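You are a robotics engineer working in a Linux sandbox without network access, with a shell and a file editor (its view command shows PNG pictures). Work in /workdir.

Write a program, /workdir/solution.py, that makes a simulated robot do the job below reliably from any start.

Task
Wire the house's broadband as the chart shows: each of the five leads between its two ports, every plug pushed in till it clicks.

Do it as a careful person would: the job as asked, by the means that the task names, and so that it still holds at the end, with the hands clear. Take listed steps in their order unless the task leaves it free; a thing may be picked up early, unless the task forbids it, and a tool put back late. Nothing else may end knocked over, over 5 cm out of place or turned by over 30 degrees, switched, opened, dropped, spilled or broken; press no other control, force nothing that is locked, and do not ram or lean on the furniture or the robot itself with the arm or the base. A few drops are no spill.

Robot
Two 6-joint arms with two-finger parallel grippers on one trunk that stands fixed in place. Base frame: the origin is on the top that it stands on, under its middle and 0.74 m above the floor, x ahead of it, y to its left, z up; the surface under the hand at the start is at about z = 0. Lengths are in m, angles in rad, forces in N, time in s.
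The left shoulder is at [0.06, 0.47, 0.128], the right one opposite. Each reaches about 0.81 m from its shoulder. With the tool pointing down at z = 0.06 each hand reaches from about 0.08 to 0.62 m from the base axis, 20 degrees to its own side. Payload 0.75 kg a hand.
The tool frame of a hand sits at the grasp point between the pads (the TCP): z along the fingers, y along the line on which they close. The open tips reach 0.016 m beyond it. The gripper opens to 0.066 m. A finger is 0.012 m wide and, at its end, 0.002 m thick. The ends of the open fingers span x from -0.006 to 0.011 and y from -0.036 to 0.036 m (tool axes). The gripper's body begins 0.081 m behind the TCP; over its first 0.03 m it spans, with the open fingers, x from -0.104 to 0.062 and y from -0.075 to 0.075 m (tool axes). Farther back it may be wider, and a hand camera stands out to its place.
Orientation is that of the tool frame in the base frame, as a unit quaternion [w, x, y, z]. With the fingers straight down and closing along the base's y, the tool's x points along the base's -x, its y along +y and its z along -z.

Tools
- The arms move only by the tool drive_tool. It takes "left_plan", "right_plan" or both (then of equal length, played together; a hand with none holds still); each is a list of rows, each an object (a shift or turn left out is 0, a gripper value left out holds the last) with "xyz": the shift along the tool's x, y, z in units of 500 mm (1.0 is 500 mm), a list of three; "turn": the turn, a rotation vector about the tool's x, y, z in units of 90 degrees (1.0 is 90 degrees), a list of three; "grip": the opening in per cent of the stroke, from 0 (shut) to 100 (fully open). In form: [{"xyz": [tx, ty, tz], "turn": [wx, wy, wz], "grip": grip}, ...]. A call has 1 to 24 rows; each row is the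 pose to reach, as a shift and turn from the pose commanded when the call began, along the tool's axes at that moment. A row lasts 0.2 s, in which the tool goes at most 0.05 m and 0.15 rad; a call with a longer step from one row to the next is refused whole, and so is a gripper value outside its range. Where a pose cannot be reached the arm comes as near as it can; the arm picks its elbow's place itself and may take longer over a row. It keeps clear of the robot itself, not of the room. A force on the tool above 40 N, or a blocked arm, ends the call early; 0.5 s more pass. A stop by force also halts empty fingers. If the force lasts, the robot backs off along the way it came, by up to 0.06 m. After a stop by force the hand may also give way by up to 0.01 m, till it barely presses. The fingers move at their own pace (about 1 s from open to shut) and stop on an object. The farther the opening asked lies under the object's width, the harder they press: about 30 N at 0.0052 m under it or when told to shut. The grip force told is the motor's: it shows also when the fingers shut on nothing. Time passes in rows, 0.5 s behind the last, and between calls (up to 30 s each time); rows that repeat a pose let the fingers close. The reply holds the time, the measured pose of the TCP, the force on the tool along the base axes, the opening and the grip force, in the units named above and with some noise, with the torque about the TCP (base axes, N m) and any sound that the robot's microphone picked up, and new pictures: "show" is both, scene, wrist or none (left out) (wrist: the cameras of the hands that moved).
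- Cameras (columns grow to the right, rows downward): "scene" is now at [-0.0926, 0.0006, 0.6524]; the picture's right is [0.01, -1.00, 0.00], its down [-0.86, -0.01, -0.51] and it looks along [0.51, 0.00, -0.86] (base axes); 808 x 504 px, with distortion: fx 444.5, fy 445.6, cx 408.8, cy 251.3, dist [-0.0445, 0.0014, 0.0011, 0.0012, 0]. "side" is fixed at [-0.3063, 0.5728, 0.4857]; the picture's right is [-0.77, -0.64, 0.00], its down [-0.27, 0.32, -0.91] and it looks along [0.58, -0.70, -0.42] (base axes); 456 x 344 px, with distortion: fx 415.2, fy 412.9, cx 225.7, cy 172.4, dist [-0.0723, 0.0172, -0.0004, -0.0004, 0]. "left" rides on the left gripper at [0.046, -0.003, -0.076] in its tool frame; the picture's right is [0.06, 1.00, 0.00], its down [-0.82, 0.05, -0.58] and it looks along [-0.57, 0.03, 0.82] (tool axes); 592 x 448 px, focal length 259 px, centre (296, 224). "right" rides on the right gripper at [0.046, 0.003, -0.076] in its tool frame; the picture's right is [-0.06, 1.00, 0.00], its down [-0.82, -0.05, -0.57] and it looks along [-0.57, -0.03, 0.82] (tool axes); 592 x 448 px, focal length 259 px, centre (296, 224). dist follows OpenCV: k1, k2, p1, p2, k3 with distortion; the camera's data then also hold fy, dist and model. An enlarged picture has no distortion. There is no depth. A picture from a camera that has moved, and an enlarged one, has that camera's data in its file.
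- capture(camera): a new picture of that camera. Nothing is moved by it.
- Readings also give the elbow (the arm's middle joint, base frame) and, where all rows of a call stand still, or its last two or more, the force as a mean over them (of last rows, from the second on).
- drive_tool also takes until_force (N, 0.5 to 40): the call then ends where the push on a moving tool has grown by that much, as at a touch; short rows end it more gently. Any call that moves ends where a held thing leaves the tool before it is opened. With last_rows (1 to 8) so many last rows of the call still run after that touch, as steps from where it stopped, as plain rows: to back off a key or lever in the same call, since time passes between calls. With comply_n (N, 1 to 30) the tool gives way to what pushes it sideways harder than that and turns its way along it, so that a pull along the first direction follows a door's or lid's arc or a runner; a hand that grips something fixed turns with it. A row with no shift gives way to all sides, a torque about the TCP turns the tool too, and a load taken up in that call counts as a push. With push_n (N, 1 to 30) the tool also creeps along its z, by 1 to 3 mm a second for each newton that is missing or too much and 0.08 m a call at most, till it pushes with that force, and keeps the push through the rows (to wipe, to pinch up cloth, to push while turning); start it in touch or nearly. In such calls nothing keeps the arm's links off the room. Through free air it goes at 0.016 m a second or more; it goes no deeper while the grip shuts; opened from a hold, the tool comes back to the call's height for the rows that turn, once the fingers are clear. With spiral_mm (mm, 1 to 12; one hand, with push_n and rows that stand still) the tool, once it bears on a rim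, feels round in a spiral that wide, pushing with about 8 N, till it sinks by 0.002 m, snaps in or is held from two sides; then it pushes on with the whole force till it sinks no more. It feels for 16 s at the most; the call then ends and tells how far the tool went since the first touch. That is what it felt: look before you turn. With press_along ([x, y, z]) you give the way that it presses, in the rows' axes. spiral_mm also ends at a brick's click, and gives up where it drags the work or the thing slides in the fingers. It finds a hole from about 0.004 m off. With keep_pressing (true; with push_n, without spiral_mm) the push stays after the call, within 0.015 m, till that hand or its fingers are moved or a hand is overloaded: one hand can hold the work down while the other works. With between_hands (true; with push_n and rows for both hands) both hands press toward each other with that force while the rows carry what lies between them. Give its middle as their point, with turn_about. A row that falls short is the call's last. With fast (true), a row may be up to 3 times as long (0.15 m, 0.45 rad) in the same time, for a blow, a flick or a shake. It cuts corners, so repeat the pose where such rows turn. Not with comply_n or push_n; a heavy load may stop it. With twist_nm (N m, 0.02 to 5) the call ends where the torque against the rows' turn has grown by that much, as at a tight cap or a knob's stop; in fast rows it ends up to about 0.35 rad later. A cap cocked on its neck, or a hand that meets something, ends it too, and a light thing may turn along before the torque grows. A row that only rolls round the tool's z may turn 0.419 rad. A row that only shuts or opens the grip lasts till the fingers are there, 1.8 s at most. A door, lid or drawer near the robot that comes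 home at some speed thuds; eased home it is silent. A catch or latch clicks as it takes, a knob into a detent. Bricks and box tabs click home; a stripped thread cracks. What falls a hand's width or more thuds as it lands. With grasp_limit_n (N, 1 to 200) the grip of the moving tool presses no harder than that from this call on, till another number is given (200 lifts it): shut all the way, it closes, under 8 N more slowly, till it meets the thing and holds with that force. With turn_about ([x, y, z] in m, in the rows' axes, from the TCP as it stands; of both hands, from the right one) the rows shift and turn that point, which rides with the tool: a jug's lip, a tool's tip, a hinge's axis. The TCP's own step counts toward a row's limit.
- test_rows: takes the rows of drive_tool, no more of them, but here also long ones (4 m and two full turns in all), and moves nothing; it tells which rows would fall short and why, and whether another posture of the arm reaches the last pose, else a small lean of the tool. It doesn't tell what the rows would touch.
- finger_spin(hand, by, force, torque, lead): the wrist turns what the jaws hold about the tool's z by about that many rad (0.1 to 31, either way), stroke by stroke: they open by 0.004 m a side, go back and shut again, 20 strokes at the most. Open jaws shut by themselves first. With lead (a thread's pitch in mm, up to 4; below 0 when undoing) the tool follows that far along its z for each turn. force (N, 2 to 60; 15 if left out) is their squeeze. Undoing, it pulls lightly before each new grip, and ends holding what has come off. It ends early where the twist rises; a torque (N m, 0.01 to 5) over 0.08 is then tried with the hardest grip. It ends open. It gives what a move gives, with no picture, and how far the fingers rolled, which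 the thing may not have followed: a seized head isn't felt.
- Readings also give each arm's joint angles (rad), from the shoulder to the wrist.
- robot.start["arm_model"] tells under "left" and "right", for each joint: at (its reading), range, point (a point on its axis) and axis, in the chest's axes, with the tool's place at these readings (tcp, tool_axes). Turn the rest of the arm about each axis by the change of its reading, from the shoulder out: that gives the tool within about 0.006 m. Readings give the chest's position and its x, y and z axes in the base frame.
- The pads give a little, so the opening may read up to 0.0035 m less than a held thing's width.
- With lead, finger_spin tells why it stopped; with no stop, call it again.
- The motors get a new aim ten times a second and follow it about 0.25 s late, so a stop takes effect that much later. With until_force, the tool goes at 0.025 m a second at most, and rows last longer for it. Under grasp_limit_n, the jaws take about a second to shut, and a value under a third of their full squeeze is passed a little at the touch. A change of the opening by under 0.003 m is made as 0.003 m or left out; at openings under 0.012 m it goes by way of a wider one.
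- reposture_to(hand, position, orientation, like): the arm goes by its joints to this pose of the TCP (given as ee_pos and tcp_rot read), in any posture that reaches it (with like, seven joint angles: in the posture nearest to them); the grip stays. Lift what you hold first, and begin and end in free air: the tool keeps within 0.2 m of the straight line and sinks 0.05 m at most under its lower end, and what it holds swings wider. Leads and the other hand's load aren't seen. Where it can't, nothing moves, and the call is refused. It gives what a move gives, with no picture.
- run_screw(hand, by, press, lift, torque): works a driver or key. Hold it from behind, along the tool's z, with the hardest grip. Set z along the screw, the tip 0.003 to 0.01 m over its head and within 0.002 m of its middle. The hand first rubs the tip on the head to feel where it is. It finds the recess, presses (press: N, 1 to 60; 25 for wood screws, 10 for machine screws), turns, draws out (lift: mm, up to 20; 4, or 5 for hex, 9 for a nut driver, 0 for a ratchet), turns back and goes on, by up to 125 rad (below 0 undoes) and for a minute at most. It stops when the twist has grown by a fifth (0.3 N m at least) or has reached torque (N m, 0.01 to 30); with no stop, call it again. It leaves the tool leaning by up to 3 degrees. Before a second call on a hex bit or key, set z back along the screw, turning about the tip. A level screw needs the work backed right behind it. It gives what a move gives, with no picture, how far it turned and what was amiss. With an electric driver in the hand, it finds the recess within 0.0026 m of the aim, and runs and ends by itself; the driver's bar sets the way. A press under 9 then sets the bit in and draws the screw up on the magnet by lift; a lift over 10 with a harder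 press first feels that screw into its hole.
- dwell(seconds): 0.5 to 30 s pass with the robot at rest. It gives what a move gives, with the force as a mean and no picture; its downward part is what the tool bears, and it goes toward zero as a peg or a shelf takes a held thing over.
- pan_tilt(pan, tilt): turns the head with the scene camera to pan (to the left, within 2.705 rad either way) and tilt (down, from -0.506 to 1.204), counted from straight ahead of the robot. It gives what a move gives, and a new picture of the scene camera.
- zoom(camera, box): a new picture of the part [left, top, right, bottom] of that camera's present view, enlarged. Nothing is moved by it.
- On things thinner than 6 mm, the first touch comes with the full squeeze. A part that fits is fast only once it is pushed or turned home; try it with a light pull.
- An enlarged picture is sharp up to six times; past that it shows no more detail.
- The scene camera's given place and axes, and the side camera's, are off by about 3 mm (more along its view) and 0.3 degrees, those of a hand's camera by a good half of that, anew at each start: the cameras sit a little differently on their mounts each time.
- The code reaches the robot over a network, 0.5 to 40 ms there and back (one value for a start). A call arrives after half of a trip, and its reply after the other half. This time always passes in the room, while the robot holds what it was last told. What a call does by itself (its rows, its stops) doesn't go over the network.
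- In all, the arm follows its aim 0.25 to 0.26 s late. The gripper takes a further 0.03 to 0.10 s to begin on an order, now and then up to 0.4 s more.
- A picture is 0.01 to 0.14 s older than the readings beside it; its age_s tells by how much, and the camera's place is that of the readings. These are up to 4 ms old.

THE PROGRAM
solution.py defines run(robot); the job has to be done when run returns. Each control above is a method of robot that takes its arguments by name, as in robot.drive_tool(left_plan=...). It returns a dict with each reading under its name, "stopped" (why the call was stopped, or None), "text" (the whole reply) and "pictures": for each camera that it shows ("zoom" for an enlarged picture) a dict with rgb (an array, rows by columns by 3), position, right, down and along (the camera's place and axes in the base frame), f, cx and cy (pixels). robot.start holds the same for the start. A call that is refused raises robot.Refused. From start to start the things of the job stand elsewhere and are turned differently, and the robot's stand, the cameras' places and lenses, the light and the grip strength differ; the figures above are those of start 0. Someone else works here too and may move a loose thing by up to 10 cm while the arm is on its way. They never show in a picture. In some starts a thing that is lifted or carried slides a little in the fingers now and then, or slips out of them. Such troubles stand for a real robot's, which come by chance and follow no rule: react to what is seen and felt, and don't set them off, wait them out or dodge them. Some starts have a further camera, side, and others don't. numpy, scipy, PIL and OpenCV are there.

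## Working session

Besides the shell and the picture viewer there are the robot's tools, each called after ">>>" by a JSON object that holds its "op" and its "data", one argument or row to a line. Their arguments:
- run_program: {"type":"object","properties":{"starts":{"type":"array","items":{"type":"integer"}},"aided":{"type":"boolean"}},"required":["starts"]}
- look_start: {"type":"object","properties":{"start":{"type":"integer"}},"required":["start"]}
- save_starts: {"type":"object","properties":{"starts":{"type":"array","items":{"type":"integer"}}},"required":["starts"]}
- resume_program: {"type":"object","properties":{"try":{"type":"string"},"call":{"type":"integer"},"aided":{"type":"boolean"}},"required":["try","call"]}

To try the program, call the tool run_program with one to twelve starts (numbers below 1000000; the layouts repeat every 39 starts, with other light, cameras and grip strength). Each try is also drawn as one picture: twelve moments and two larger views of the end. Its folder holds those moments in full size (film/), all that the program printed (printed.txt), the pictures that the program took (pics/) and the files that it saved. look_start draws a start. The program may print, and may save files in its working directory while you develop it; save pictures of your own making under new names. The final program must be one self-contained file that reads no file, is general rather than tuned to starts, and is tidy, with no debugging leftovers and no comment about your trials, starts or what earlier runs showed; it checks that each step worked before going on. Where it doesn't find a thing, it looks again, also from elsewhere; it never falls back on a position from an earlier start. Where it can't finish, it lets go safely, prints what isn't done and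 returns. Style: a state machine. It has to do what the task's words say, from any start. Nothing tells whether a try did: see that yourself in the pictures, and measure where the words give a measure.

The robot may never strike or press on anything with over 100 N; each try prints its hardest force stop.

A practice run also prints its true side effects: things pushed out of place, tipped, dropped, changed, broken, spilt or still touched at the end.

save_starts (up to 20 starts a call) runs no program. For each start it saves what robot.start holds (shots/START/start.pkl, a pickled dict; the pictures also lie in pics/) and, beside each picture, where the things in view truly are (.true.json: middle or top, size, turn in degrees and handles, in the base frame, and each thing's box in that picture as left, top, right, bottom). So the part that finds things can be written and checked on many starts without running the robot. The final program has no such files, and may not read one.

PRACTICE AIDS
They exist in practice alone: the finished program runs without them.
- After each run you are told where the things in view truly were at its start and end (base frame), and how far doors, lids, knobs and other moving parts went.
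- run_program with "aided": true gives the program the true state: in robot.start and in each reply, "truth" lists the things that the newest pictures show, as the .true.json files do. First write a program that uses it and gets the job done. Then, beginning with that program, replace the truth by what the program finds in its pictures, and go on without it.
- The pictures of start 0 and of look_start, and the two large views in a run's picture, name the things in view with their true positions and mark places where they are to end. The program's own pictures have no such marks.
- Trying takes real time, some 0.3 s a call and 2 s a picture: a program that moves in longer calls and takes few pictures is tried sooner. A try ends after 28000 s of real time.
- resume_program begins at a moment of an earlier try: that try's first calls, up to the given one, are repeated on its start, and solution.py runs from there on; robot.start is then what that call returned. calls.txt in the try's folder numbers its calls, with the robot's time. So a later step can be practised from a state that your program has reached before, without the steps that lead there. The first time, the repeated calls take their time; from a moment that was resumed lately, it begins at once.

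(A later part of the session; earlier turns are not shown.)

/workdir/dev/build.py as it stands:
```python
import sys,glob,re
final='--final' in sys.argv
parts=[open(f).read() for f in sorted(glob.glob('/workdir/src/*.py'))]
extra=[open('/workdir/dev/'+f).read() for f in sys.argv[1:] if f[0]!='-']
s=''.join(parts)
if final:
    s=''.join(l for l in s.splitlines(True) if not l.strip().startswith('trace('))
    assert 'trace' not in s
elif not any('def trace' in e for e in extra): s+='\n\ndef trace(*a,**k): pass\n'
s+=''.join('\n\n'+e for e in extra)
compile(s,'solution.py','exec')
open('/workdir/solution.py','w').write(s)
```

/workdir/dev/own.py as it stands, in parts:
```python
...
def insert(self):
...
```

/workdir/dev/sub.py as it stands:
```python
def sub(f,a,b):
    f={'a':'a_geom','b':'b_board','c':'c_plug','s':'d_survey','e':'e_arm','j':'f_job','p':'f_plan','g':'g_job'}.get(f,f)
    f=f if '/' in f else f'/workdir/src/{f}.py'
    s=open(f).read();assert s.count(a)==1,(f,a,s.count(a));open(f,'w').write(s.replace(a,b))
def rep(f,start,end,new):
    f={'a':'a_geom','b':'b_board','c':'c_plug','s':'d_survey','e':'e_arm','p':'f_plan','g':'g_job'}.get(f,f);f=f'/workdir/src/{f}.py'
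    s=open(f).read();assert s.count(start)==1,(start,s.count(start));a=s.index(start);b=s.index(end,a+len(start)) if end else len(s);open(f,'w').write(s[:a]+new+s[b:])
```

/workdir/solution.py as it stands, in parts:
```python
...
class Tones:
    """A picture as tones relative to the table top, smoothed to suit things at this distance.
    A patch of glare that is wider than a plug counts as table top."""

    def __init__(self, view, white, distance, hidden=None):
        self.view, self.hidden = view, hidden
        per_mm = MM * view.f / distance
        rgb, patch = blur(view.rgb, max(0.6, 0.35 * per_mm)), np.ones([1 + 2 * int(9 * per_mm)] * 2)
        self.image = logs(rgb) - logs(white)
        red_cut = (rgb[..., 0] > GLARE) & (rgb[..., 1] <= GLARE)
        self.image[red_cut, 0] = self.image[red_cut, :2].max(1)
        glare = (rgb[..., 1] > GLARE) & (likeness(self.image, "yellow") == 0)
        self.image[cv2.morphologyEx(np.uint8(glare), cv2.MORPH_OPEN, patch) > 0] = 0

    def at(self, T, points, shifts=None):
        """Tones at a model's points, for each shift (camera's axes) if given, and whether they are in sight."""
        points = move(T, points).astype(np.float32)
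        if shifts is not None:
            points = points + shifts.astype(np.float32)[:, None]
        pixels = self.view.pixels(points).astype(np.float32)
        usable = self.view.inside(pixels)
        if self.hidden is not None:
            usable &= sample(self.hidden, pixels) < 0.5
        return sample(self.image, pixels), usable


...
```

>>> {"op": "run_program", "data": {
  "starts": [1029,1028,66,1031]
}}

```text
start 1029: the program ran to its end; ended at 640 s after 377 calls; force stops 0; side effects: none; picture: runs/084_start1029/film.png
truly, at the start (base frame, m): grey lead middle [0.284, 0.323, 0.003]; grey plug middle [0.408, 0.285, 0.006], turned -123.0 degrees; grey plug middle [0.368, 0.225, 0.006], turned -123.0 degrees; blue lead middle [0.203, -0.109, 0.003]; blue plug middle [0.322, -0.058, 0.006], turned -81.0 degrees; blue plug middle [0.331, -0.129, 0.006], turned -83.0 degrees; green lead middle [0.287, 0.052, 0.003]; green plug middle [0.399, 0.121, 0.006], turned -73.0 degrees; green plug middle [0.412, 0.056, 0.006], turned -72.0 degrees; yellow lead middle [0.252, -0.394, 0.003]; yellow plug middle [0.339, -0.298, 0.006], turned -58.0 degrees; yellow plug middle [0.377, -0.359, 0.006], turned -58.0 degrees; red lead middle [0.299, -0.03, 0.005]; red plug middle [0.427, -0.044, 0.006], turned -111.0 degrees; red plug middle [0.404, -0.105, 0.006], turned -111.0 degrees; wiring chart middle [0.683, -0.046, 0.173], turned -89.0 degrees
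truly, at the end (base frame, m): grey lead middle [0.354, 0.133, 0.029]; grey plug middle [0.474, 0.185, 0.054], turned -91.0 degrees; grey plug middle [0.474, 0.084, 0.054], turned -90.0 degrees; blue lead middle [0.356, -0.099, 0.025]; blue plug middle [0.474, -0.03, 0.054], turned -89.0 degrees; blue plug middle [0.474, -0.162, 0.054], turned -90.0 degrees; green lead middle [0.365, -0.083, 0.034]; green plug middle [0.474, 0.038, 0.054], turned -90.0 degrees; green plug middle [0.474, -0.204, 0.054], turned -91.0 degrees; yellow lead middle [0.358, -0.155, 0.029]; yellow plug middle [0.474, -0.064, 0.054], turned -90.0 degrees; yellow plug middle [0.474, -0.246, 0.054], turned -90.0 degrees; red lead middle [0.375, -0.138, 0.033]; red plug middle [0.474, 0.004, 0.054], turned -89.0 degrees; red plug middle [0.474, -0.287, 0.054], turned -92.0 degrees
hover: the red lead is not where it was seen

start 1028: the program ran to its end; ended at 677 s after 396 calls; force stops 0; side effects: none; picture: runs/084_start1028/film.png
truly, at the start (base frame, m): grey lead middle [0.036, 0.138, 0.003]; grey plug middle [0.144, 0.209, 0.006], turned -73.0 degrees; grey plug middle [0.166, 0.14, 0.006], turned -73.0 degrees; blue lead middle [0.162, -0.02, 0.004]; blue plug middle [0.289, 0.001, 0.006], turned -95.0 degrees; blue plug middle [0.282, -0.071, 0.006], turned -95.0 degrees; green lead middle [0.13, 0.117, 0.004]; green plug middle [0.241, 0.158, 0.006], turned -74.0 degrees; green plug middle [0.261, 0.089, 0.006], turned -74.0 degrees; yellow lead middle [0.08, -0.253, 0.003]; yellow plug middle [0.208, -0.242, 0.006], turned -101.0 degrees; yellow plug middle [0.195, -0.313, 0.006], turned -101.0 degrees; red lead middle [0.156, 0.021, 0.003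]; red plug middle [0.284, 0.036, 0.006], turned -99.0 degrees; red plug middle [0.273, -0.035, 0.006], turned -99.0 degrees; wiring chart middle [0.545, 0.0, 0.173], turned -90.0 degrees
truly, at the end (base frame, m): grey lead middle [0.204, 0.188, 0.029]; grey plug middle [0.324, 0.236, 0.054], turned -91.0 degrees; grey plug middle [0.324, 0.134, 0.054], turned -90.0 degrees; blue lead middle [0.205, -0.048, 0.026]; blue plug middle [0.324, 0.02, 0.054], turned -90.0 degrees; blue plug middle [0.324, -0.112, 0.054], turned -90.0 degrees; green lead middle [0.217, -0.022, 0.034]; green plug middle [0.324, 0.088, 0.054], turned -90.0 degrees; green plug middle [0.325, -0.154, 0.054], turned -90.0 degrees; yellow lead middle [0.208, -0.104, 0.03]; yellow plug middle [0.324, -0.014, 0.054], turned -90.0 degrees; yellow plug middle [0.324, -0.196, 0.054], turned -91.0 degrees; red lead middle [0.224, -0.09, 0.033]; red plug middle [0.324, 0.054, 0.054], turned -90.0 degrees; red plug middle [0.323, -0.237, 0.054], turned -92.0 degrees

start 66: the program ran to its end; ended at 709 s after 415 calls; force stops 0; side effects: none; picture: runs/084_start66/film.png
truly, at the start (base frame, m): grey lead middle [0.263, 0.307, 0.003]; grey plug middle [0.39, 0.331, 0.006], turned -95.0 degrees; grey plug middle [0.384, 0.259, 0.006], turned -95.0 degrees; blue lead middle [0.228, -0.13, 0.004]; blue plug middle [0.358, -0.155, 0.006], turned 87.0 degrees; blue plug middle [0.314, -0.184, 0.008], turned 43.0 degrees; green lead middle [0.195, 0.059, 0.003]; green plug middle [0.286, 0.155, 0.006], turned -58.0 degrees; green plug middle [0.316, 0.091, 0.007], turned -60.0 degrees; yellow lead middle [0.159, -0.203, 0.003]; yellow plug middle [0.288, -0.21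, 0.006], turned -109.0 degrees; yellow plug middle [0.264, -0.278, 0.006], turned -109.0 degrees; red lead middle [0.253, 0.033, 0.004]; red plug middle [0.381, 0.046, 0.006], turned -100.0 degrees; red plug middle [0.369, -0.024, 0.006], turned -100.0 degrees; wiring chart middle [0.644, -0.01, 0.173], turned -90.0 degrees
truly, at the end (base frame, m): grey lead middle [0.304, 0.184, 0.029]; grey plug middle [0.424, 0.235, 0.054], turned -90.0 degrees; grey plug middle [0.423, 0.134, 0.054], turned -90.0 degrees; blue lead middle [0.306, -0.043, 0.026]; blue plug middle [0.424, 0.02, 0.054], turned -90.0 degrees; blue plug middle [0.424, -0.112, 0.054], turned -90.0 degrees; green lead middle [0.314, -0.032, 0.034]; green plug middle [0.424, 0.088, 0.054], turned -90.0 degrees; green plug middle [0.424, -0.154, 0.054], turned -90.0 degrees; yellow lead middle [0.308, -0.105, 0.029]; yellow plug middle [0.424, -0.014, 0.054], turned -90.0 degrees; yellow plug middle [0.424, -0.196, 0.054], turned -90.0 degrees; red lead middle [0.326, -0.092, 0.03]; red plug middle [0.424, 0.054, 0.054], turned -89.0 degrees; red plug middle [0.424, -0.238, 0.054], turned -92.0 degrees

start 1031: the program ran to its end; ended at 659 s after 382 calls; force stops 0; side effects: none; picture: runs/084_start1031/film.png
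truly, at the start (base frame, m): grey lead middle [0.326, 0.361, 0.003]; grey plug middle [0.451, 0.395, 0.006], turned -91.0 degrees; grey plug middle [0.45, 0.323, 0.006], turned -91.0 degrees; blue lead middle [0.227, -0.135, 0.003]; blue plug middle [0.35, -0.109, 0.006], turned -92.0 degrees; blue plug middle [0.352, -0.178, 0.006], turned -97.0 degrees; green lead middle [0.217, 0.194, 0.003]; green plug middle [0.346, 0.205, 0.006], turned -102.0 degrees; green plug middle [0.332, 0.134, 0.006], turned -102.0 degrees; yellow lead middle [0.246, -0.328, 0.003]; yellow plug middle [0.366, -0.278, 0.006], turned -83.0 degrees; yellow plug middle [0.374, -0.349, 0.006], turned -83.0 degrees; red lead middle [0.193, -0.018, 0.003]; red plug middle [0.331, 0.006, 0.006], turned -89.0 degrees; red plug middle [0.303, -0.056, 0.006], turned -88.0 degrees; wiring chart middle [0.642, 0.052, 0.173], turned -91.0 degrees
truly, at the end (base frame, m): grey lead middle [0.304, 0.182, 0.028]; grey plug middle [0.424, 0.235, 0.054], turned -90.0 degrees; grey plug middle [0.424, 0.134, 0.054], turned -90.0 degrees; blue lead middle [0.305, -0.047, 0.026]; blue plug middle [0.423, 0.02, 0.054], turned -89.0 degrees; blue plug middle [0.424, -0.112, 0.054], turned -90.0 degrees; green lead middle [0.314, -0.033, 0.034]; green plug middle [0.424, 0.088, 0.054], turned -90.0 degrees; green plug middle [0.424, -0.154, 0.054], turned -91.0 degrees; yellow lead middle [0.308, -0.106, 0.03]; yellow plug middle [0.424, -0.014, 0.054], turned -89.0 degrees; yellow plug middle [0.424, -0.196, 0.054], turned -90.0 degrees; red lead middle [0.324, -0.092, 0.033]; red plug middle [0.424, 0.054, 0.054], turned -89.0 degrees; red plug middle [0.424, -0.237, 0.054], turned -92.0 degrees
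```

```bash
cd /workdir && python3 - <<'E'
import sys;sys.path.insert(0,'/workdir/dev')
from sub import *
sub('c','''    A patch of glare that is wider than a plug counts as table top."""''','''    Red that is cut off is made up from the green, and glare that is wider than a plug counts as table top."""''')
E
python3 dev/build.py --final && diff /tmp/sol_before.py solution.py; awk 'length>121' solution.py | wc -l; grep -nE "trace|open\(|truth|pickle|\* 1\.3\)" solution.py; python3 -c "import ast;ast.parse(open('/workdir/solution.py').read())"; cp -r src dev/src_085; md5sum solution.py
```

```text
335a336,346
> GLARE = 250  # from this value on, a picture's channel may be cut off
> 
> 
> def table_white(pixels):
>     """The table top's colour, from pixels that mostly show it. If it is overexposed, the glare's rim gives the hue."""
>     white, peaks = np.median(pixels, 0), pixels.max(1)
>     rim = (peaks > 0.85 * GLARE) & (peaks < GLARE)
>     if white.max() < GLARE or rim.mean() < 0.02:
>         return white
>     dimmed = np.median(pixels[rim], 0)
>     return dimmed * (white / dimmed).max()
399c410,411
<     """A picture as tones relative to the table top, smoothed to suit things at this distance."""
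---
>     """A picture as tones relative to the table top, smoothed to suit things at this distance.
>     Red that is cut off is made up from the green, and glare that is wider than a plug counts as table top."""
403c415,421
<         self.image = logs(blur(view.rgb, max(0.6, 0.35 * MM * view.f / distance))) - logs(white)
---
>         per_mm = MM * view.f / distance
>         rgb, patch = blur(view.rgb, max(0.6, 0.35 * per_mm)), np.ones([1 + 2 * int(9 * per_mm)] * 2)
>         self.image = logs(rgb) - logs(white)
>         red_cut = (rgb[..., 0] > GLARE) & (rgb[..., 1] <= GLARE)
>         self.image[red_cut, 0] = self.image[red_cut, :2].max(1)
>         glare = (rgb[..., 1] > GLARE) & (likeness(self.image, "yellow") == 0)
>         self.image[cv2.morphologyEx(np.uint8(glare), cv2.MORPH_OPEN, patch) > 0] = 0
664c682
<         self.white = np.median(np.concatenate([
---
>         self.white = table_white(np.concatenate([
666c684
<             for k, view in enumerate(views)]), 0)
---
>             for k, view in enumerate(views)]))
1622c1640
<         arm.white = np.median(view.rgb[hidden < 0.5], 0)
---
>         arm.white = table_white(view.rgb[hidden < 0.5])
0
78624b356d8270728842da733e1de52e  solution.py
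```

>>> {"op": "run_program", "data": {
  "starts": [1034,1044,1045,1046,1047,1048,1049,1050,1051,1052]
}}

```text
start 1034: the program ran to its end; ended at 634 s after 363 calls; force stops 0; side effects: none; picture: runs/085_start1034/film.png
truly, at the start (base frame, m): grey lead middle [0.273, 0.423, 0.003]; grey plug middle [0.402, 0.436, 0.006], turned -101.0 degrees; grey plug middle [0.389, 0.365, 0.006], turned -101.0 degrees; blue lead middle [0.175, -0.01, 0.003]; blue plug middle [0.302, -0.038, 0.006], turned -118.0 degrees; blue plug middle [0.268, -0.101, 0.006], turned -118.0 degrees; green lead middle [0.259, 0.316, 0.003]; green plug middle [0.388, 0.302, 0.006], turned -113.0 degrees; green plug middle [0.36, 0.235, 0.006], turned -113.0 degrees; yellow lead middle [0.23, -0.153, 0.003]; yellow plug middle [0.359, -0.163, 0.006], turned -110.0 degrees; yellow plug middle [0.334, -0.231, 0.006], turned -111.0 degrees; red lead middle [0.227, 0.166, 0.003]; red plug middle [0.354, 0.191, 0.006], turned -95.0 degrees; red plug middle [0.347, 0.119, 0.006], turned -95.0 degrees; wiring chart middle [0.646, 0.0, 0.173], turned -88.0 degrees
truly, at the end (base frame, m): grey lead middle [0.304, 0.233, 0.028]; grey plug middle [0.424, 0.285, 0.054], turned -90.0 degrees; grey plug middle [0.424, 0.184, 0.054], turned -90.0 degrees; blue lead middle [0.305, 0.0, 0.027]; blue plug middle [0.424, 0.07, 0.054], turned -89.0 degrees; blue plug middle [0.424, -0.062, 0.054], turned -90.0 degrees; green lead middle [0.314, 0.016, 0.034]; green plug middle [0.424, 0.138, 0.054], turned -90.0 degrees; green plug middle [0.424, -0.104, 0.054], turned -90.0 degrees; yellow lead middle [0.308, -0.056, 0.03]; yellow plug middle [0.424, 0.036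, 0.054], turned -89.0 degrees; yellow plug middle [0.424, -0.146, 0.054], turned -90.0 degrees; red lead middle [0.327, -0.042, 0.028]; red plug middle [0.424, 0.104, 0.054], turned -90.0 degrees; red plug middle [0.424, -0.188, 0.054], turned -90.0 degrees

start 1044: the program ran to its end; ended at 740 s after 433 calls; force stops 0; side effects: none; picture: runs/085_start1044/film.png
truly, at the start (base frame, m): grey lead middle [0.128, 0.276, 0.003]; grey plug middle [0.257, 0.281, 0.006], turned -104.0 degrees; grey plug middle [0.24, 0.211, 0.006], turned -104.0 degrees; blue lead middle [0.134, -0.137, 0.003]; blue plug middle [0.264, -0.134, 0.006], turned -105.0 degrees; blue plug middle [0.245, -0.204, 0.006], turned -105.0 degrees; green lead middle [0.196, 0.058, 0.004]; green plug middle [0.283, 0.155, 0.006], turned -60.0 degrees; green plug middle [0.319, 0.093, 0.007], turned -56.0 degrees; yellow lead middle [0.237, -0.328, 0.003]; yellow plug middle [0.362, -0.359, 0.006], turned -120.0 degrees; yellow plug middle [0.326, -0.421, 0.006], turned -120.0 degrees; red lead middle [0.214, 0.019, 0.004]; red plug middle [0.331, -0.014, 0.006], turned -126.0 degrees; red plug middle [0.306, -0.083, 0.006], turned -127.0 degrees; wiring chart middle [0.587, -0.063, 0.173], turned -88.0 degrees
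truly, at the end (base frame, m): grey lead middle [0.254, 0.134, 0.028]; grey plug middle [0.374, 0.185, 0.054], turned -91.0 degrees; grey plug middle [0.374, 0.084, 0.054], turned -91.0 degrees; blue lead middle [0.255, -0.102, 0.027]; blue plug middle [0.374, -0.03, 0.054], turned -88.0 degrees; blue plug middle [0.374, -0.162, 0.054], turned -90.0 degrees; green lead middle [0.264, -0.083, 0.034]; green plug middle [0.374, 0.038, 0.054], turned -90.0 degrees; green plug middle [0.374, -0.204, 0.054], turned -91.0 degrees; yellow lead middle [0.258, -0.155, 0.03]; yellow plug middle [0.374, -0.064, 0.054], turned -90.0 degrees; yellow plug middle [0.375, -0.246, 0.054], turned -90.0 degrees; red lead middle [0.275, -0.142, 0.032]; red plug middle [0.374, 0.004, 0.054], turned -90.0 degrees; red plug middle [0.375, -0.288, 0.054], turned -90.0 degrees
carry: the plug has slid too far in the fingers

start 1045: the program ran to its end; ended at 753 s after 439 calls; force stops 0; side effects: none; picture: runs/085_start1045/film.png
truly, at the start (base frame, m): grey lead middle [0.264, 0.297, 0.003]; grey plug middle [0.388, 0.261, 0.006], turned -122.0 degrees; grey plug middle [0.35, 0.2, 0.006], turned -123.0 degrees; blue lead middle [0.237, -0.166, 0.004]; blue plug middle [0.367, -0.141, 0.006], turned -95.0 degrees; blue plug middle [0.353, -0.221, 0.007], turned -97.0 degrees; green lead middle [0.28, 0.081, 0.003]; green plug middle [0.404, 0.118, 0.006], turned -90.0 degrees; green plug middle [0.404, 0.046, 0.006], turned -90.0 degrees; yellow lead middle [0.313, -0.249, 0.003]; yellow plug middle [0.43, -0.204, 0.006], turned -89.0 degrees; yellow plug middle [0.444, -0.28, 0.006], turned -90.0 degrees; red lead middle [0.314, -0.085, 0.003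]; red plug middle [0.434, -0.047, 0.006], turned -83.0 degrees; red plug middle [0.443, -0.118, 0.006], turned -83.0 degrees; wiring chart middle [0.691, -0.036, 0.173], turned -91.0 degrees
truly, at the end (base frame, m): grey lead middle [0.353, 0.134, 0.028]; grey plug middle [0.473, 0.186, 0.054], turned -91.0 degrees; grey plug middle [0.474, 0.084, 0.054], turned -91.0 degrees; blue lead middle [0.357, -0.077, 0.027]; blue plug middle [0.474, -0.03, 0.054], turned -90.0 degrees; blue plug middle [0.474, -0.161, 0.054], turned -92.0 degrees; green lead middle [0.364, -0.083, 0.034]; green plug middle [0.474, 0.038, 0.054], turned -90.0 degrees; green plug middle [0.474, -0.204, 0.054], turned -91.0 degrees; yellow lead middle [0.359, -0.167, 0.03]; yellow plug middle [0.474, -0.064, 0.054], turned -88.0 degrees; yellow plug middle [0.474, -0.246, 0.054], turned -90.0 degrees; red lead middle [0.379, -0.134, 0.029]; red plug middle [0.474, 0.004, 0.054], turned -89.0 degrees; red plug middle [0.474, -0.288, 0.054], turned -90.0 degrees
lift: the plug has slid too far in the fingers
lift: the right arm stopped in row 12 (right hand): the held thing left the tool; the commanded pose is now the measured one

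start 1046: the program ran to its end; ended at 851 s after 493 calls; force stops 0; side effects: none; picture: runs/085_start1046/film.png
truly, at the start (base frame, m): grey lead middle [0.2, 0.213, 0.003]; grey plug middle [0.33, 0.22, 0.006], turned -103.0 degrees; grey plug middle [0.313, 0.15, 0.006], turned -103.0 degrees; blue lead middle [0.254, -0.14, 0.003]; blue plug middle [0.384, -0.139, 0.006], turned -106.0 degrees; blue plug middle [0.364, -0.208, 0.006], turned -106.0 degrees; green lead middle [0.324, 0.186, 0.005]; green plug middle [0.447, 0.227, 0.006], turned -92.0 degrees; green plug middle [0.445, 0.155, 0.006], turned -92.0 degrees; yellow lead middle [0.318, -0.3, 0.003]; yellow plug middle [0.432, -0.239, 0.006], turned -78.0 degrees; yellow plug middle [0.447, -0.309, 0.006], turned -78.0 degrees; red lead middle [0.272, 0.007, 0.003]; red plug middle [0.4, -0.011, 0.006], turned -114.0 degrees; red plug middle [0.371, -0.077, 0.006], turned -114.0 degrees; wiring chart middle [0.697, 0.0, 0.173], turned -90.0 degrees
truly, at the end (base frame, m): grey lead middle [0.365, 0.188, 0.03]; grey plug middle [0.473, 0.134, 0.054], turned -90.0 degrees; grey plug middle [0.474, 0.235, 0.054], turned -90.0 degrees; blue lead middle [0.355, -0.046, 0.028]; blue plug middle [0.474, 0.02, 0.054], turned -89.0 degrees; blue plug middle [0.474, -0.112, 0.054], turned -90.0 degrees; green lead middle [0.364, -0.036, 0.034]; green plug middle [0.473, 0.088, 0.054], turned -90.0 degrees; green plug middle [0.474, -0.153, 0.054], turned -92.0 degrees; yellow lead middle [0.357, -0.106, 0.029]; yellow plug middle [0.474, -0.014, 0.054], turned -89.0 degrees; yellow plug middle [0.474, -0.196, 0.054], turned -91.0 degrees; red lead middle [0.385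, -0.088, 0.022]; red plug middle [0.474, 0.054, 0.054], turned -89.0 degrees; red plug middle [0.474, -0.238, 0.054], turned -90.0 degrees
straddle: the fingers did not get down beside the lead
grasp: the fingers did not close on the lead alone

start 1047: the program ran to its end; ended at 641 s after 365 calls; force stops 0; side effects: none; picture: runs/085_start1047/film.png
truly, at the start (base frame, m): grey lead middle [0.286, 0.229, 0.004]; grey plug middle [0.389, 0.305, 0.006], turned -70.0 degrees; grey plug middle [0.416, 0.238, 0.006], turned -69.0 degrees; blue lead middle [0.237, -0.053, 0.003]; blue plug middle [0.356, -0.102, 0.006], turned -128.0 degrees; blue plug middle [0.312, -0.158, 0.006], turned -129.0 degrees; green lead middle [0.237, 0.169, 0.004]; green plug middle [0.367, 0.154, 0.007], turned -110.0 degrees; green plug middle [0.339, 0.093, 0.006], turned -110.0 degrees; yellow lead middle [0.289, -0.213, 0.003]; yellow plug middle [0.409, -0.263, 0.006], turned -129.0 degrees; yellow plug middle [0.364, -0.319, 0.006], turned -129.0 degrees; red lead middle [0.319, 0.058, 0.004]; red plug middle [0.444, 0.074, 0.006], turned -95.0 degrees; red plug middle [0.437, 0.003, 0.006], turned -95.0 degrees; wiring chart middle [0.69, -0.005, 0.173], turned -92.0 degrees
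truly, at the end (base frame, m): grey lead middle [0.353, 0.186, 0.029]; grey plug middle [0.473, 0.235, 0.054], turned -90.0 degrees; grey plug middle [0.474, 0.134, 0.054], turned -90.0 degrees; blue lead middle [0.356, -0.044, 0.025]; blue plug middle [0.473, 0.019, 0.054], turned -88.0 degrees; blue plug middle [0.474, -0.112, 0.054], turned -91.0 degrees; green lead middle [0.364, -0.033, 0.034]; green plug middle [0.474, 0.088, 0.054], turned -90.0 degrees; green plug middle [0.474, -0.154, 0.054], turned -91.0 degrees; yellow lead middle [0.358, -0.107, 0.029]; yellow plug middle [0.474, -0.014, 0.054], turned -90.0 degrees; yellow plug middle [0.474, -0.196, 0.054], turned -90.0 degrees; red lead middle [0.375, -0.089, 0.03]; red plug middle [0.474, 0.054, 0.054], turned -89.0 degrees; red plug middle [0.474, -0.238, 0.054], turned -90.0 degrees

start 1048: the program ran to its end; ended at 573 s after 343 calls; force stops 0; side effects: none; picture: runs/085_start1048/film.png
truly, at the start (base frame, m): grey lead middle [0.211, 0.266, 0.003]; grey plug middle [0.336, 0.236, 0.006], turned -120.0 degrees; grey plug middle [0.301, 0.173, 0.006], turned -120.0 degrees; blue lead middle [0.212, -0.186, 0.003]; blue plug middle [0.337, -0.151, 0.006], turned -90.0 degrees; blue plug middle [0.336, -0.223, 0.006], turned -91.0 degrees; green lead middle [0.172, 0.069, 0.003]; green plug middle [0.299, 0.089, 0.006], turned -97.0 degrees; green plug middle [0.29, 0.017, 0.006], turned -97.0 degrees; yellow lead middle [0.229, -0.31, 0.003]; yellow plug middle [0.35, -0.263, 0.006], turned -85.0 degrees; yellow plug middle [0.356, -0.335, 0.006], turned -85.0 degrees; red lead middle [0.234, -0.021, 0.003]; red plug middle [0.37, -0.019, 0.006], turned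 -118.0 degrees; red plug middle [0.337, -0.083, 0.006], turned -118.0 degrees; wiring chart middle [0.634, -0.091, 0.173], turned -91.0 degrees
truly, at the end (base frame, m): grey lead middle [0.303, 0.133, 0.028]; grey plug middle [0.424, 0.185, 0.054], turned -90.0 degrees; grey plug middle [0.423, 0.084, 0.054], turned -90.0 degrees; blue lead middle [0.306, -0.094, 0.025]; blue plug middle [0.424, -0.03, 0.054], turned -90.0 degrees; blue plug middle [0.423, -0.162, 0.054], turned -90.0 degrees; green lead middle [0.314, -0.083, 0.032]; green plug middle [0.423, 0.038, 0.054], turned -89.0 degrees; green plug middle [0.424, -0.204, 0.054], turned -91.0 degrees; yellow lead middle [0.308, -0.153, 0.031]; yellow plug middle [0.424, -0.064, 0.054], turned -90.0 degrees; yellow plug middle [0.424, -0.246, 0.054], turned -90.0 degrees; red lead middle [0.325, -0.149, 0.034]; red plug middle [0.423, 0.003, 0.054], turned -88.0 degrees; red plug middle [0.424, -0.288, 0.054], turned -91.0 degrees

start 1049: the program ran to its end; ended at 662 s after 383 calls; force stops 0; side effects: none; picture: runs/085_start1049/film.png
truly, at the start (base frame, m): grey lead middle [0.179, 0.106, 0.004]; grey plug middle [0.285, 0.173, 0.006], turned -72.0 degrees; grey plug middle [0.302, 0.134, 0.007], turned -63.0 degrees; blue lead middle [0.268, -0.225, 0.003]; blue plug middle [0.392, -0.188, 0.006], turned -90.0 degrees; blue plug middle [0.392, -0.26, 0.006], turned -90.0 degrees; green lead middle [0.289, 0.111, 0.003]; green plug middle [0.412, 0.155, 0.006], turned -86.0 degrees; green plug middle [0.414, 0.083, 0.006], turned -84.0 degrees; yellow lead middle [0.28, -0.417, 0.003]; yellow plug middle [0.366, -0.32, 0.006], turned -57.0 degrees; yellow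 plug middle [0.405, -0.38, 0.006], turned -57.0 degrees; red lead middle [0.26, -0.082, 0.003]; red plug middle [0.338, 0.021, 0.006], turned -53.0 degrees; red plug middle [0.381, -0.037, 0.006], turned -53.0 degrees; wiring chart middle [0.688, -0.103, 0.173], turned -88.0 degrees
truly, at the end (base frame, m): grey lead middle [0.354, 0.134, 0.028]; grey plug middle [0.474, 0.185, 0.054], turned -90.0 degrees; grey plug middle [0.474, 0.084, 0.054], turned -90.0 degrees; blue lead middle [0.355, -0.097, 0.026]; blue plug middle [0.474, -0.03, 0.054], turned -89.0 degrees; blue plug middle [0.474, -0.162, 0.054], turned -90.0 degrees; green lead middle [0.364, -0.084, 0.034]; green plug middle [0.474, 0.038, 0.054], turned -90.0 degrees; green plug middle [0.475, -0.204, 0.054], turned -90.0 degrees; yellow lead middle [0.358, -0.154, 0.03]; yellow plug middle [0.474, -0.064, 0.054], turned -90.0 degrees; yellow plug middle [0.475, -0.246, 0.054], turned -90.0 degrees; red lead middle [0.374, -0.141, 0.033]; red plug middle [0.474, 0.004, 0.054], turned -89.0 degrees; red plug middle [0.474, -0.287, 0.054], turned -92.0 degrees

start 1050: the program ran to its end; ended at 591 s after 358 calls; force stops 0; side effects: none; picture: runs/085_start1050/film.png
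truly, at the start (base frame, m): grey lead middle [0.289, 0.213, 0.003]; grey plug middle [0.405, 0.269, 0.006], turned -81.0 degrees; grey plug middle [0.417, 0.198, 0.006], turned -81.0 degrees; blue lead middle [0.241, -0.283, 0.004]; blue plug middle [0.349, -0.207, 0.006], turned -72.0 degrees; blue plug middle [0.367, -0.28, 0.007], turned -69.0 degrees; green lead middle [0.24, 0.085, 0.003]; green plug middle [0.368, 0.066, 0.006], turned -115.0 degrees; green plug middle [0.338, 0.001, 0.006], turned -115.0 degrees; yellow lead middle [0.29, -0.355, 0.004]; yellow plug middle [0.42, -0.372, 0.006], turned -115.0 degrees; yellow plug middle [0.389, -0.437, 0.006], turned -113.0 degrees; red lead middle [0.29, -0.15, 0.003]; red plug middle [0.373, -0.05, 0.006], turned -56.0 degrees; red plug middle [0.413, -0.109, 0.006], turned -56.0 degrees; wiring chart middle [0.7, -0.017, 0.173], turned -90.0 degrees
truly, at the end (base frame, m): grey lead middle [0.353, 0.083, 0.028]; grey plug middle [0.474, 0.135, 0.054], turned -90.0 degrees; grey plug middle [0.473, 0.034, 0.054], turned -90.0 degrees; blue lead middle [0.354, -0.145, 0.029]; blue plug middle [0.473, -0.08, 0.054], turned -89.0 degrees; blue plug middle [0.473, -0.212, 0.054], turned -90.0 degrees; green lead middle [0.365, -0.134, 0.031]; green plug middle [0.474, -0.012, 0.054], turned -89.0 degrees; green plug middle [0.475, -0.254, 0.054], turned -90.0 degrees; yellow lead middle [0.358, -0.204, 0.028]; yellow plug middle [0.473, -0.114, 0.054], turned -90.0 degrees; yellow plug middle [0.474, -0.296, 0.054], turned -90.0 degrees; red lead middle [0.375, -0.192, 0.028]; red plug middle [0.473, -0.046, 0.054], turned -89.0 degrees; red plug middle [0.473, -0.338, 0.054], turned -91.0 degrees

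start 1051: the program ran to its end; ended at 658 s after 370 calls; force stops 0; side effects: none; picture: runs/085_start1051/film.png
truly, at the start (base frame, m): grey lead middle [0.274, 0.453, 0.003]; grey plug middle [0.402, 0.434, 0.006], turned -115.0 degrees; grey plug middle [0.372, 0.368, 0.006], turned -115.0 degrees; blue lead middle [0.278, -0.036, 0.003]; blue plug middle [0.403, -0.004, 0.006], turned -91.0 degrees; blue plug middle [0.401, -0.076, 0.006], turned -92.0 degrees; green lead middle [0.269, 0.226, 0.003]; green plug middle [0.392, 0.268, 0.006], turned -87.0 degrees; green plug middle [0.395, 0.196, 0.006], turned -87.0 degrees; yellow lead middle [0.268, -0.147, 0.003]; yellow plug middle [0.394, -0.117, 0.006], turned -93.0 degrees; yellow plug middle [0.391, -0.189, 0.006], turned -93.0 degrees; red lead middle [0.24, 0.1, 0.003]; red plug middle [0.362, 0.143, 0.006], turned -87.0 degrees; red plug middle [0.366, 0.071, 0.006], turned -87.0 degrees; wiring chart middle [0.694, 0.118, 0.173], turned -88.0 degrees
truly, at the end (base frame, m): grey lead middle [0.353, 0.283, 0.029]; grey plug middle [0.473, 0.335, 0.054], turned -90.0 degrees; grey plug middle [0.474, 0.234, 0.054], turned -90.0 degrees; blue lead middle [0.355, 0.048, 0.027]; blue plug middle [0.474, 0.12, 0.054], turned -89.0 degrees; blue plug middle [0.473, -0.012, 0.054], turned -89.0 degrees; green lead middle [0.364, 0.067, 0.034]; green plug middle [0.474, 0.188, 0.054], turned -90.0 degrees; green plug middle [0.474, -0.054, 0.054], turned -90.0 degrees; yellow lead middle [0.358, -0.005, 0.029]; yellow plug middle [0.474, 0.086, 0.054], turned -90.0 degrees; yellow plug middle [0.474, -0.096, 0.054], turned -90.0 degrees; red lead middle [0.374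, 0.011, 0.032]; red plug middle [0.474, 0.154, 0.054], turned -90.0 degrees; red plug middle [0.473, -0.137, 0.054], turned -92.0 degrees

start 1052: the program ran to its end; ended at 710 s after 404 calls; force stops 0; side effects: none; picture: runs/085_start1052/film.png
truly, at the start (base frame, m): grey lead middle [0.243, 0.358, 0.003]; grey plug middle [0.344, 0.439, 0.006], turned -68.0 degrees; grey plug middle [0.372, 0.372, 0.006], turned -68.0 degrees; blue lead middle [0.262, -0.026, 0.003]; blue plug middle [0.39, -0.016, 0.006], turned -99.0 degrees; blue plug middle [0.377, -0.086, 0.006], turned -102.0 degrees; green lead middle [0.238, 0.194, 0.003]; green plug middle [0.34, 0.273, 0.006], turned -68.0 degrees; green plug middle [0.367, 0.206, 0.006], turned -68.0 degrees; yellow lead middle [0.246, -0.218, 0.003]; yellow plug middle [0.364, -0.165, 0.006], turned -82.0 degrees; yellow plug middle [0.374, -0.237, 0.006], turned -82.0 degrees; red lead middle [0.186, 0.071, 0.003]; red plug middle [0.303, 0.126, 0.006], turned -77.0 degrees; red plug middle [0.308, 0.083, 0.006], turned -67.0 degrees; wiring chart middle [0.644, 0.104, 0.173], turned -89.0 degrees
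truly, at the end (base frame, m): grey lead middle [0.304, 0.282, 0.028]; grey plug middle [0.424, 0.335, 0.054], turned -90.0 degrees; grey plug middle [0.424, 0.234, 0.054], turned -90.0 degrees; blue lead middle [0.306, 0.056, 0.027]; blue plug middle [0.424, 0.12, 0.054], turned -90.0 degrees; blue plug middle [0.424, -0.012, 0.054], turned -90.0 degrees; green lead middle [0.315, 0.067, 0.032]; green plug middle [0.424, 0.188, 0.054], turned -90.0 degrees; green plug middle [0.424, -0.054, 0.054], turned -91.0 degrees; yellow lead middle [0.308, -0.005, 0.029]; yellow plug middle [0.423, 0.086, 0.054], turned -90.0 degrees; yellow plug middle [0.424, -0.096, 0.054], turned -89.0 degrees; red lead middle [0.326, 0.009, 0.028]; red plug middle [0.424, 0.154, 0.054], turned -90.0 degrees; red plug middle [0.423, -0.137, 0.054], turned -92.0 degrees
```

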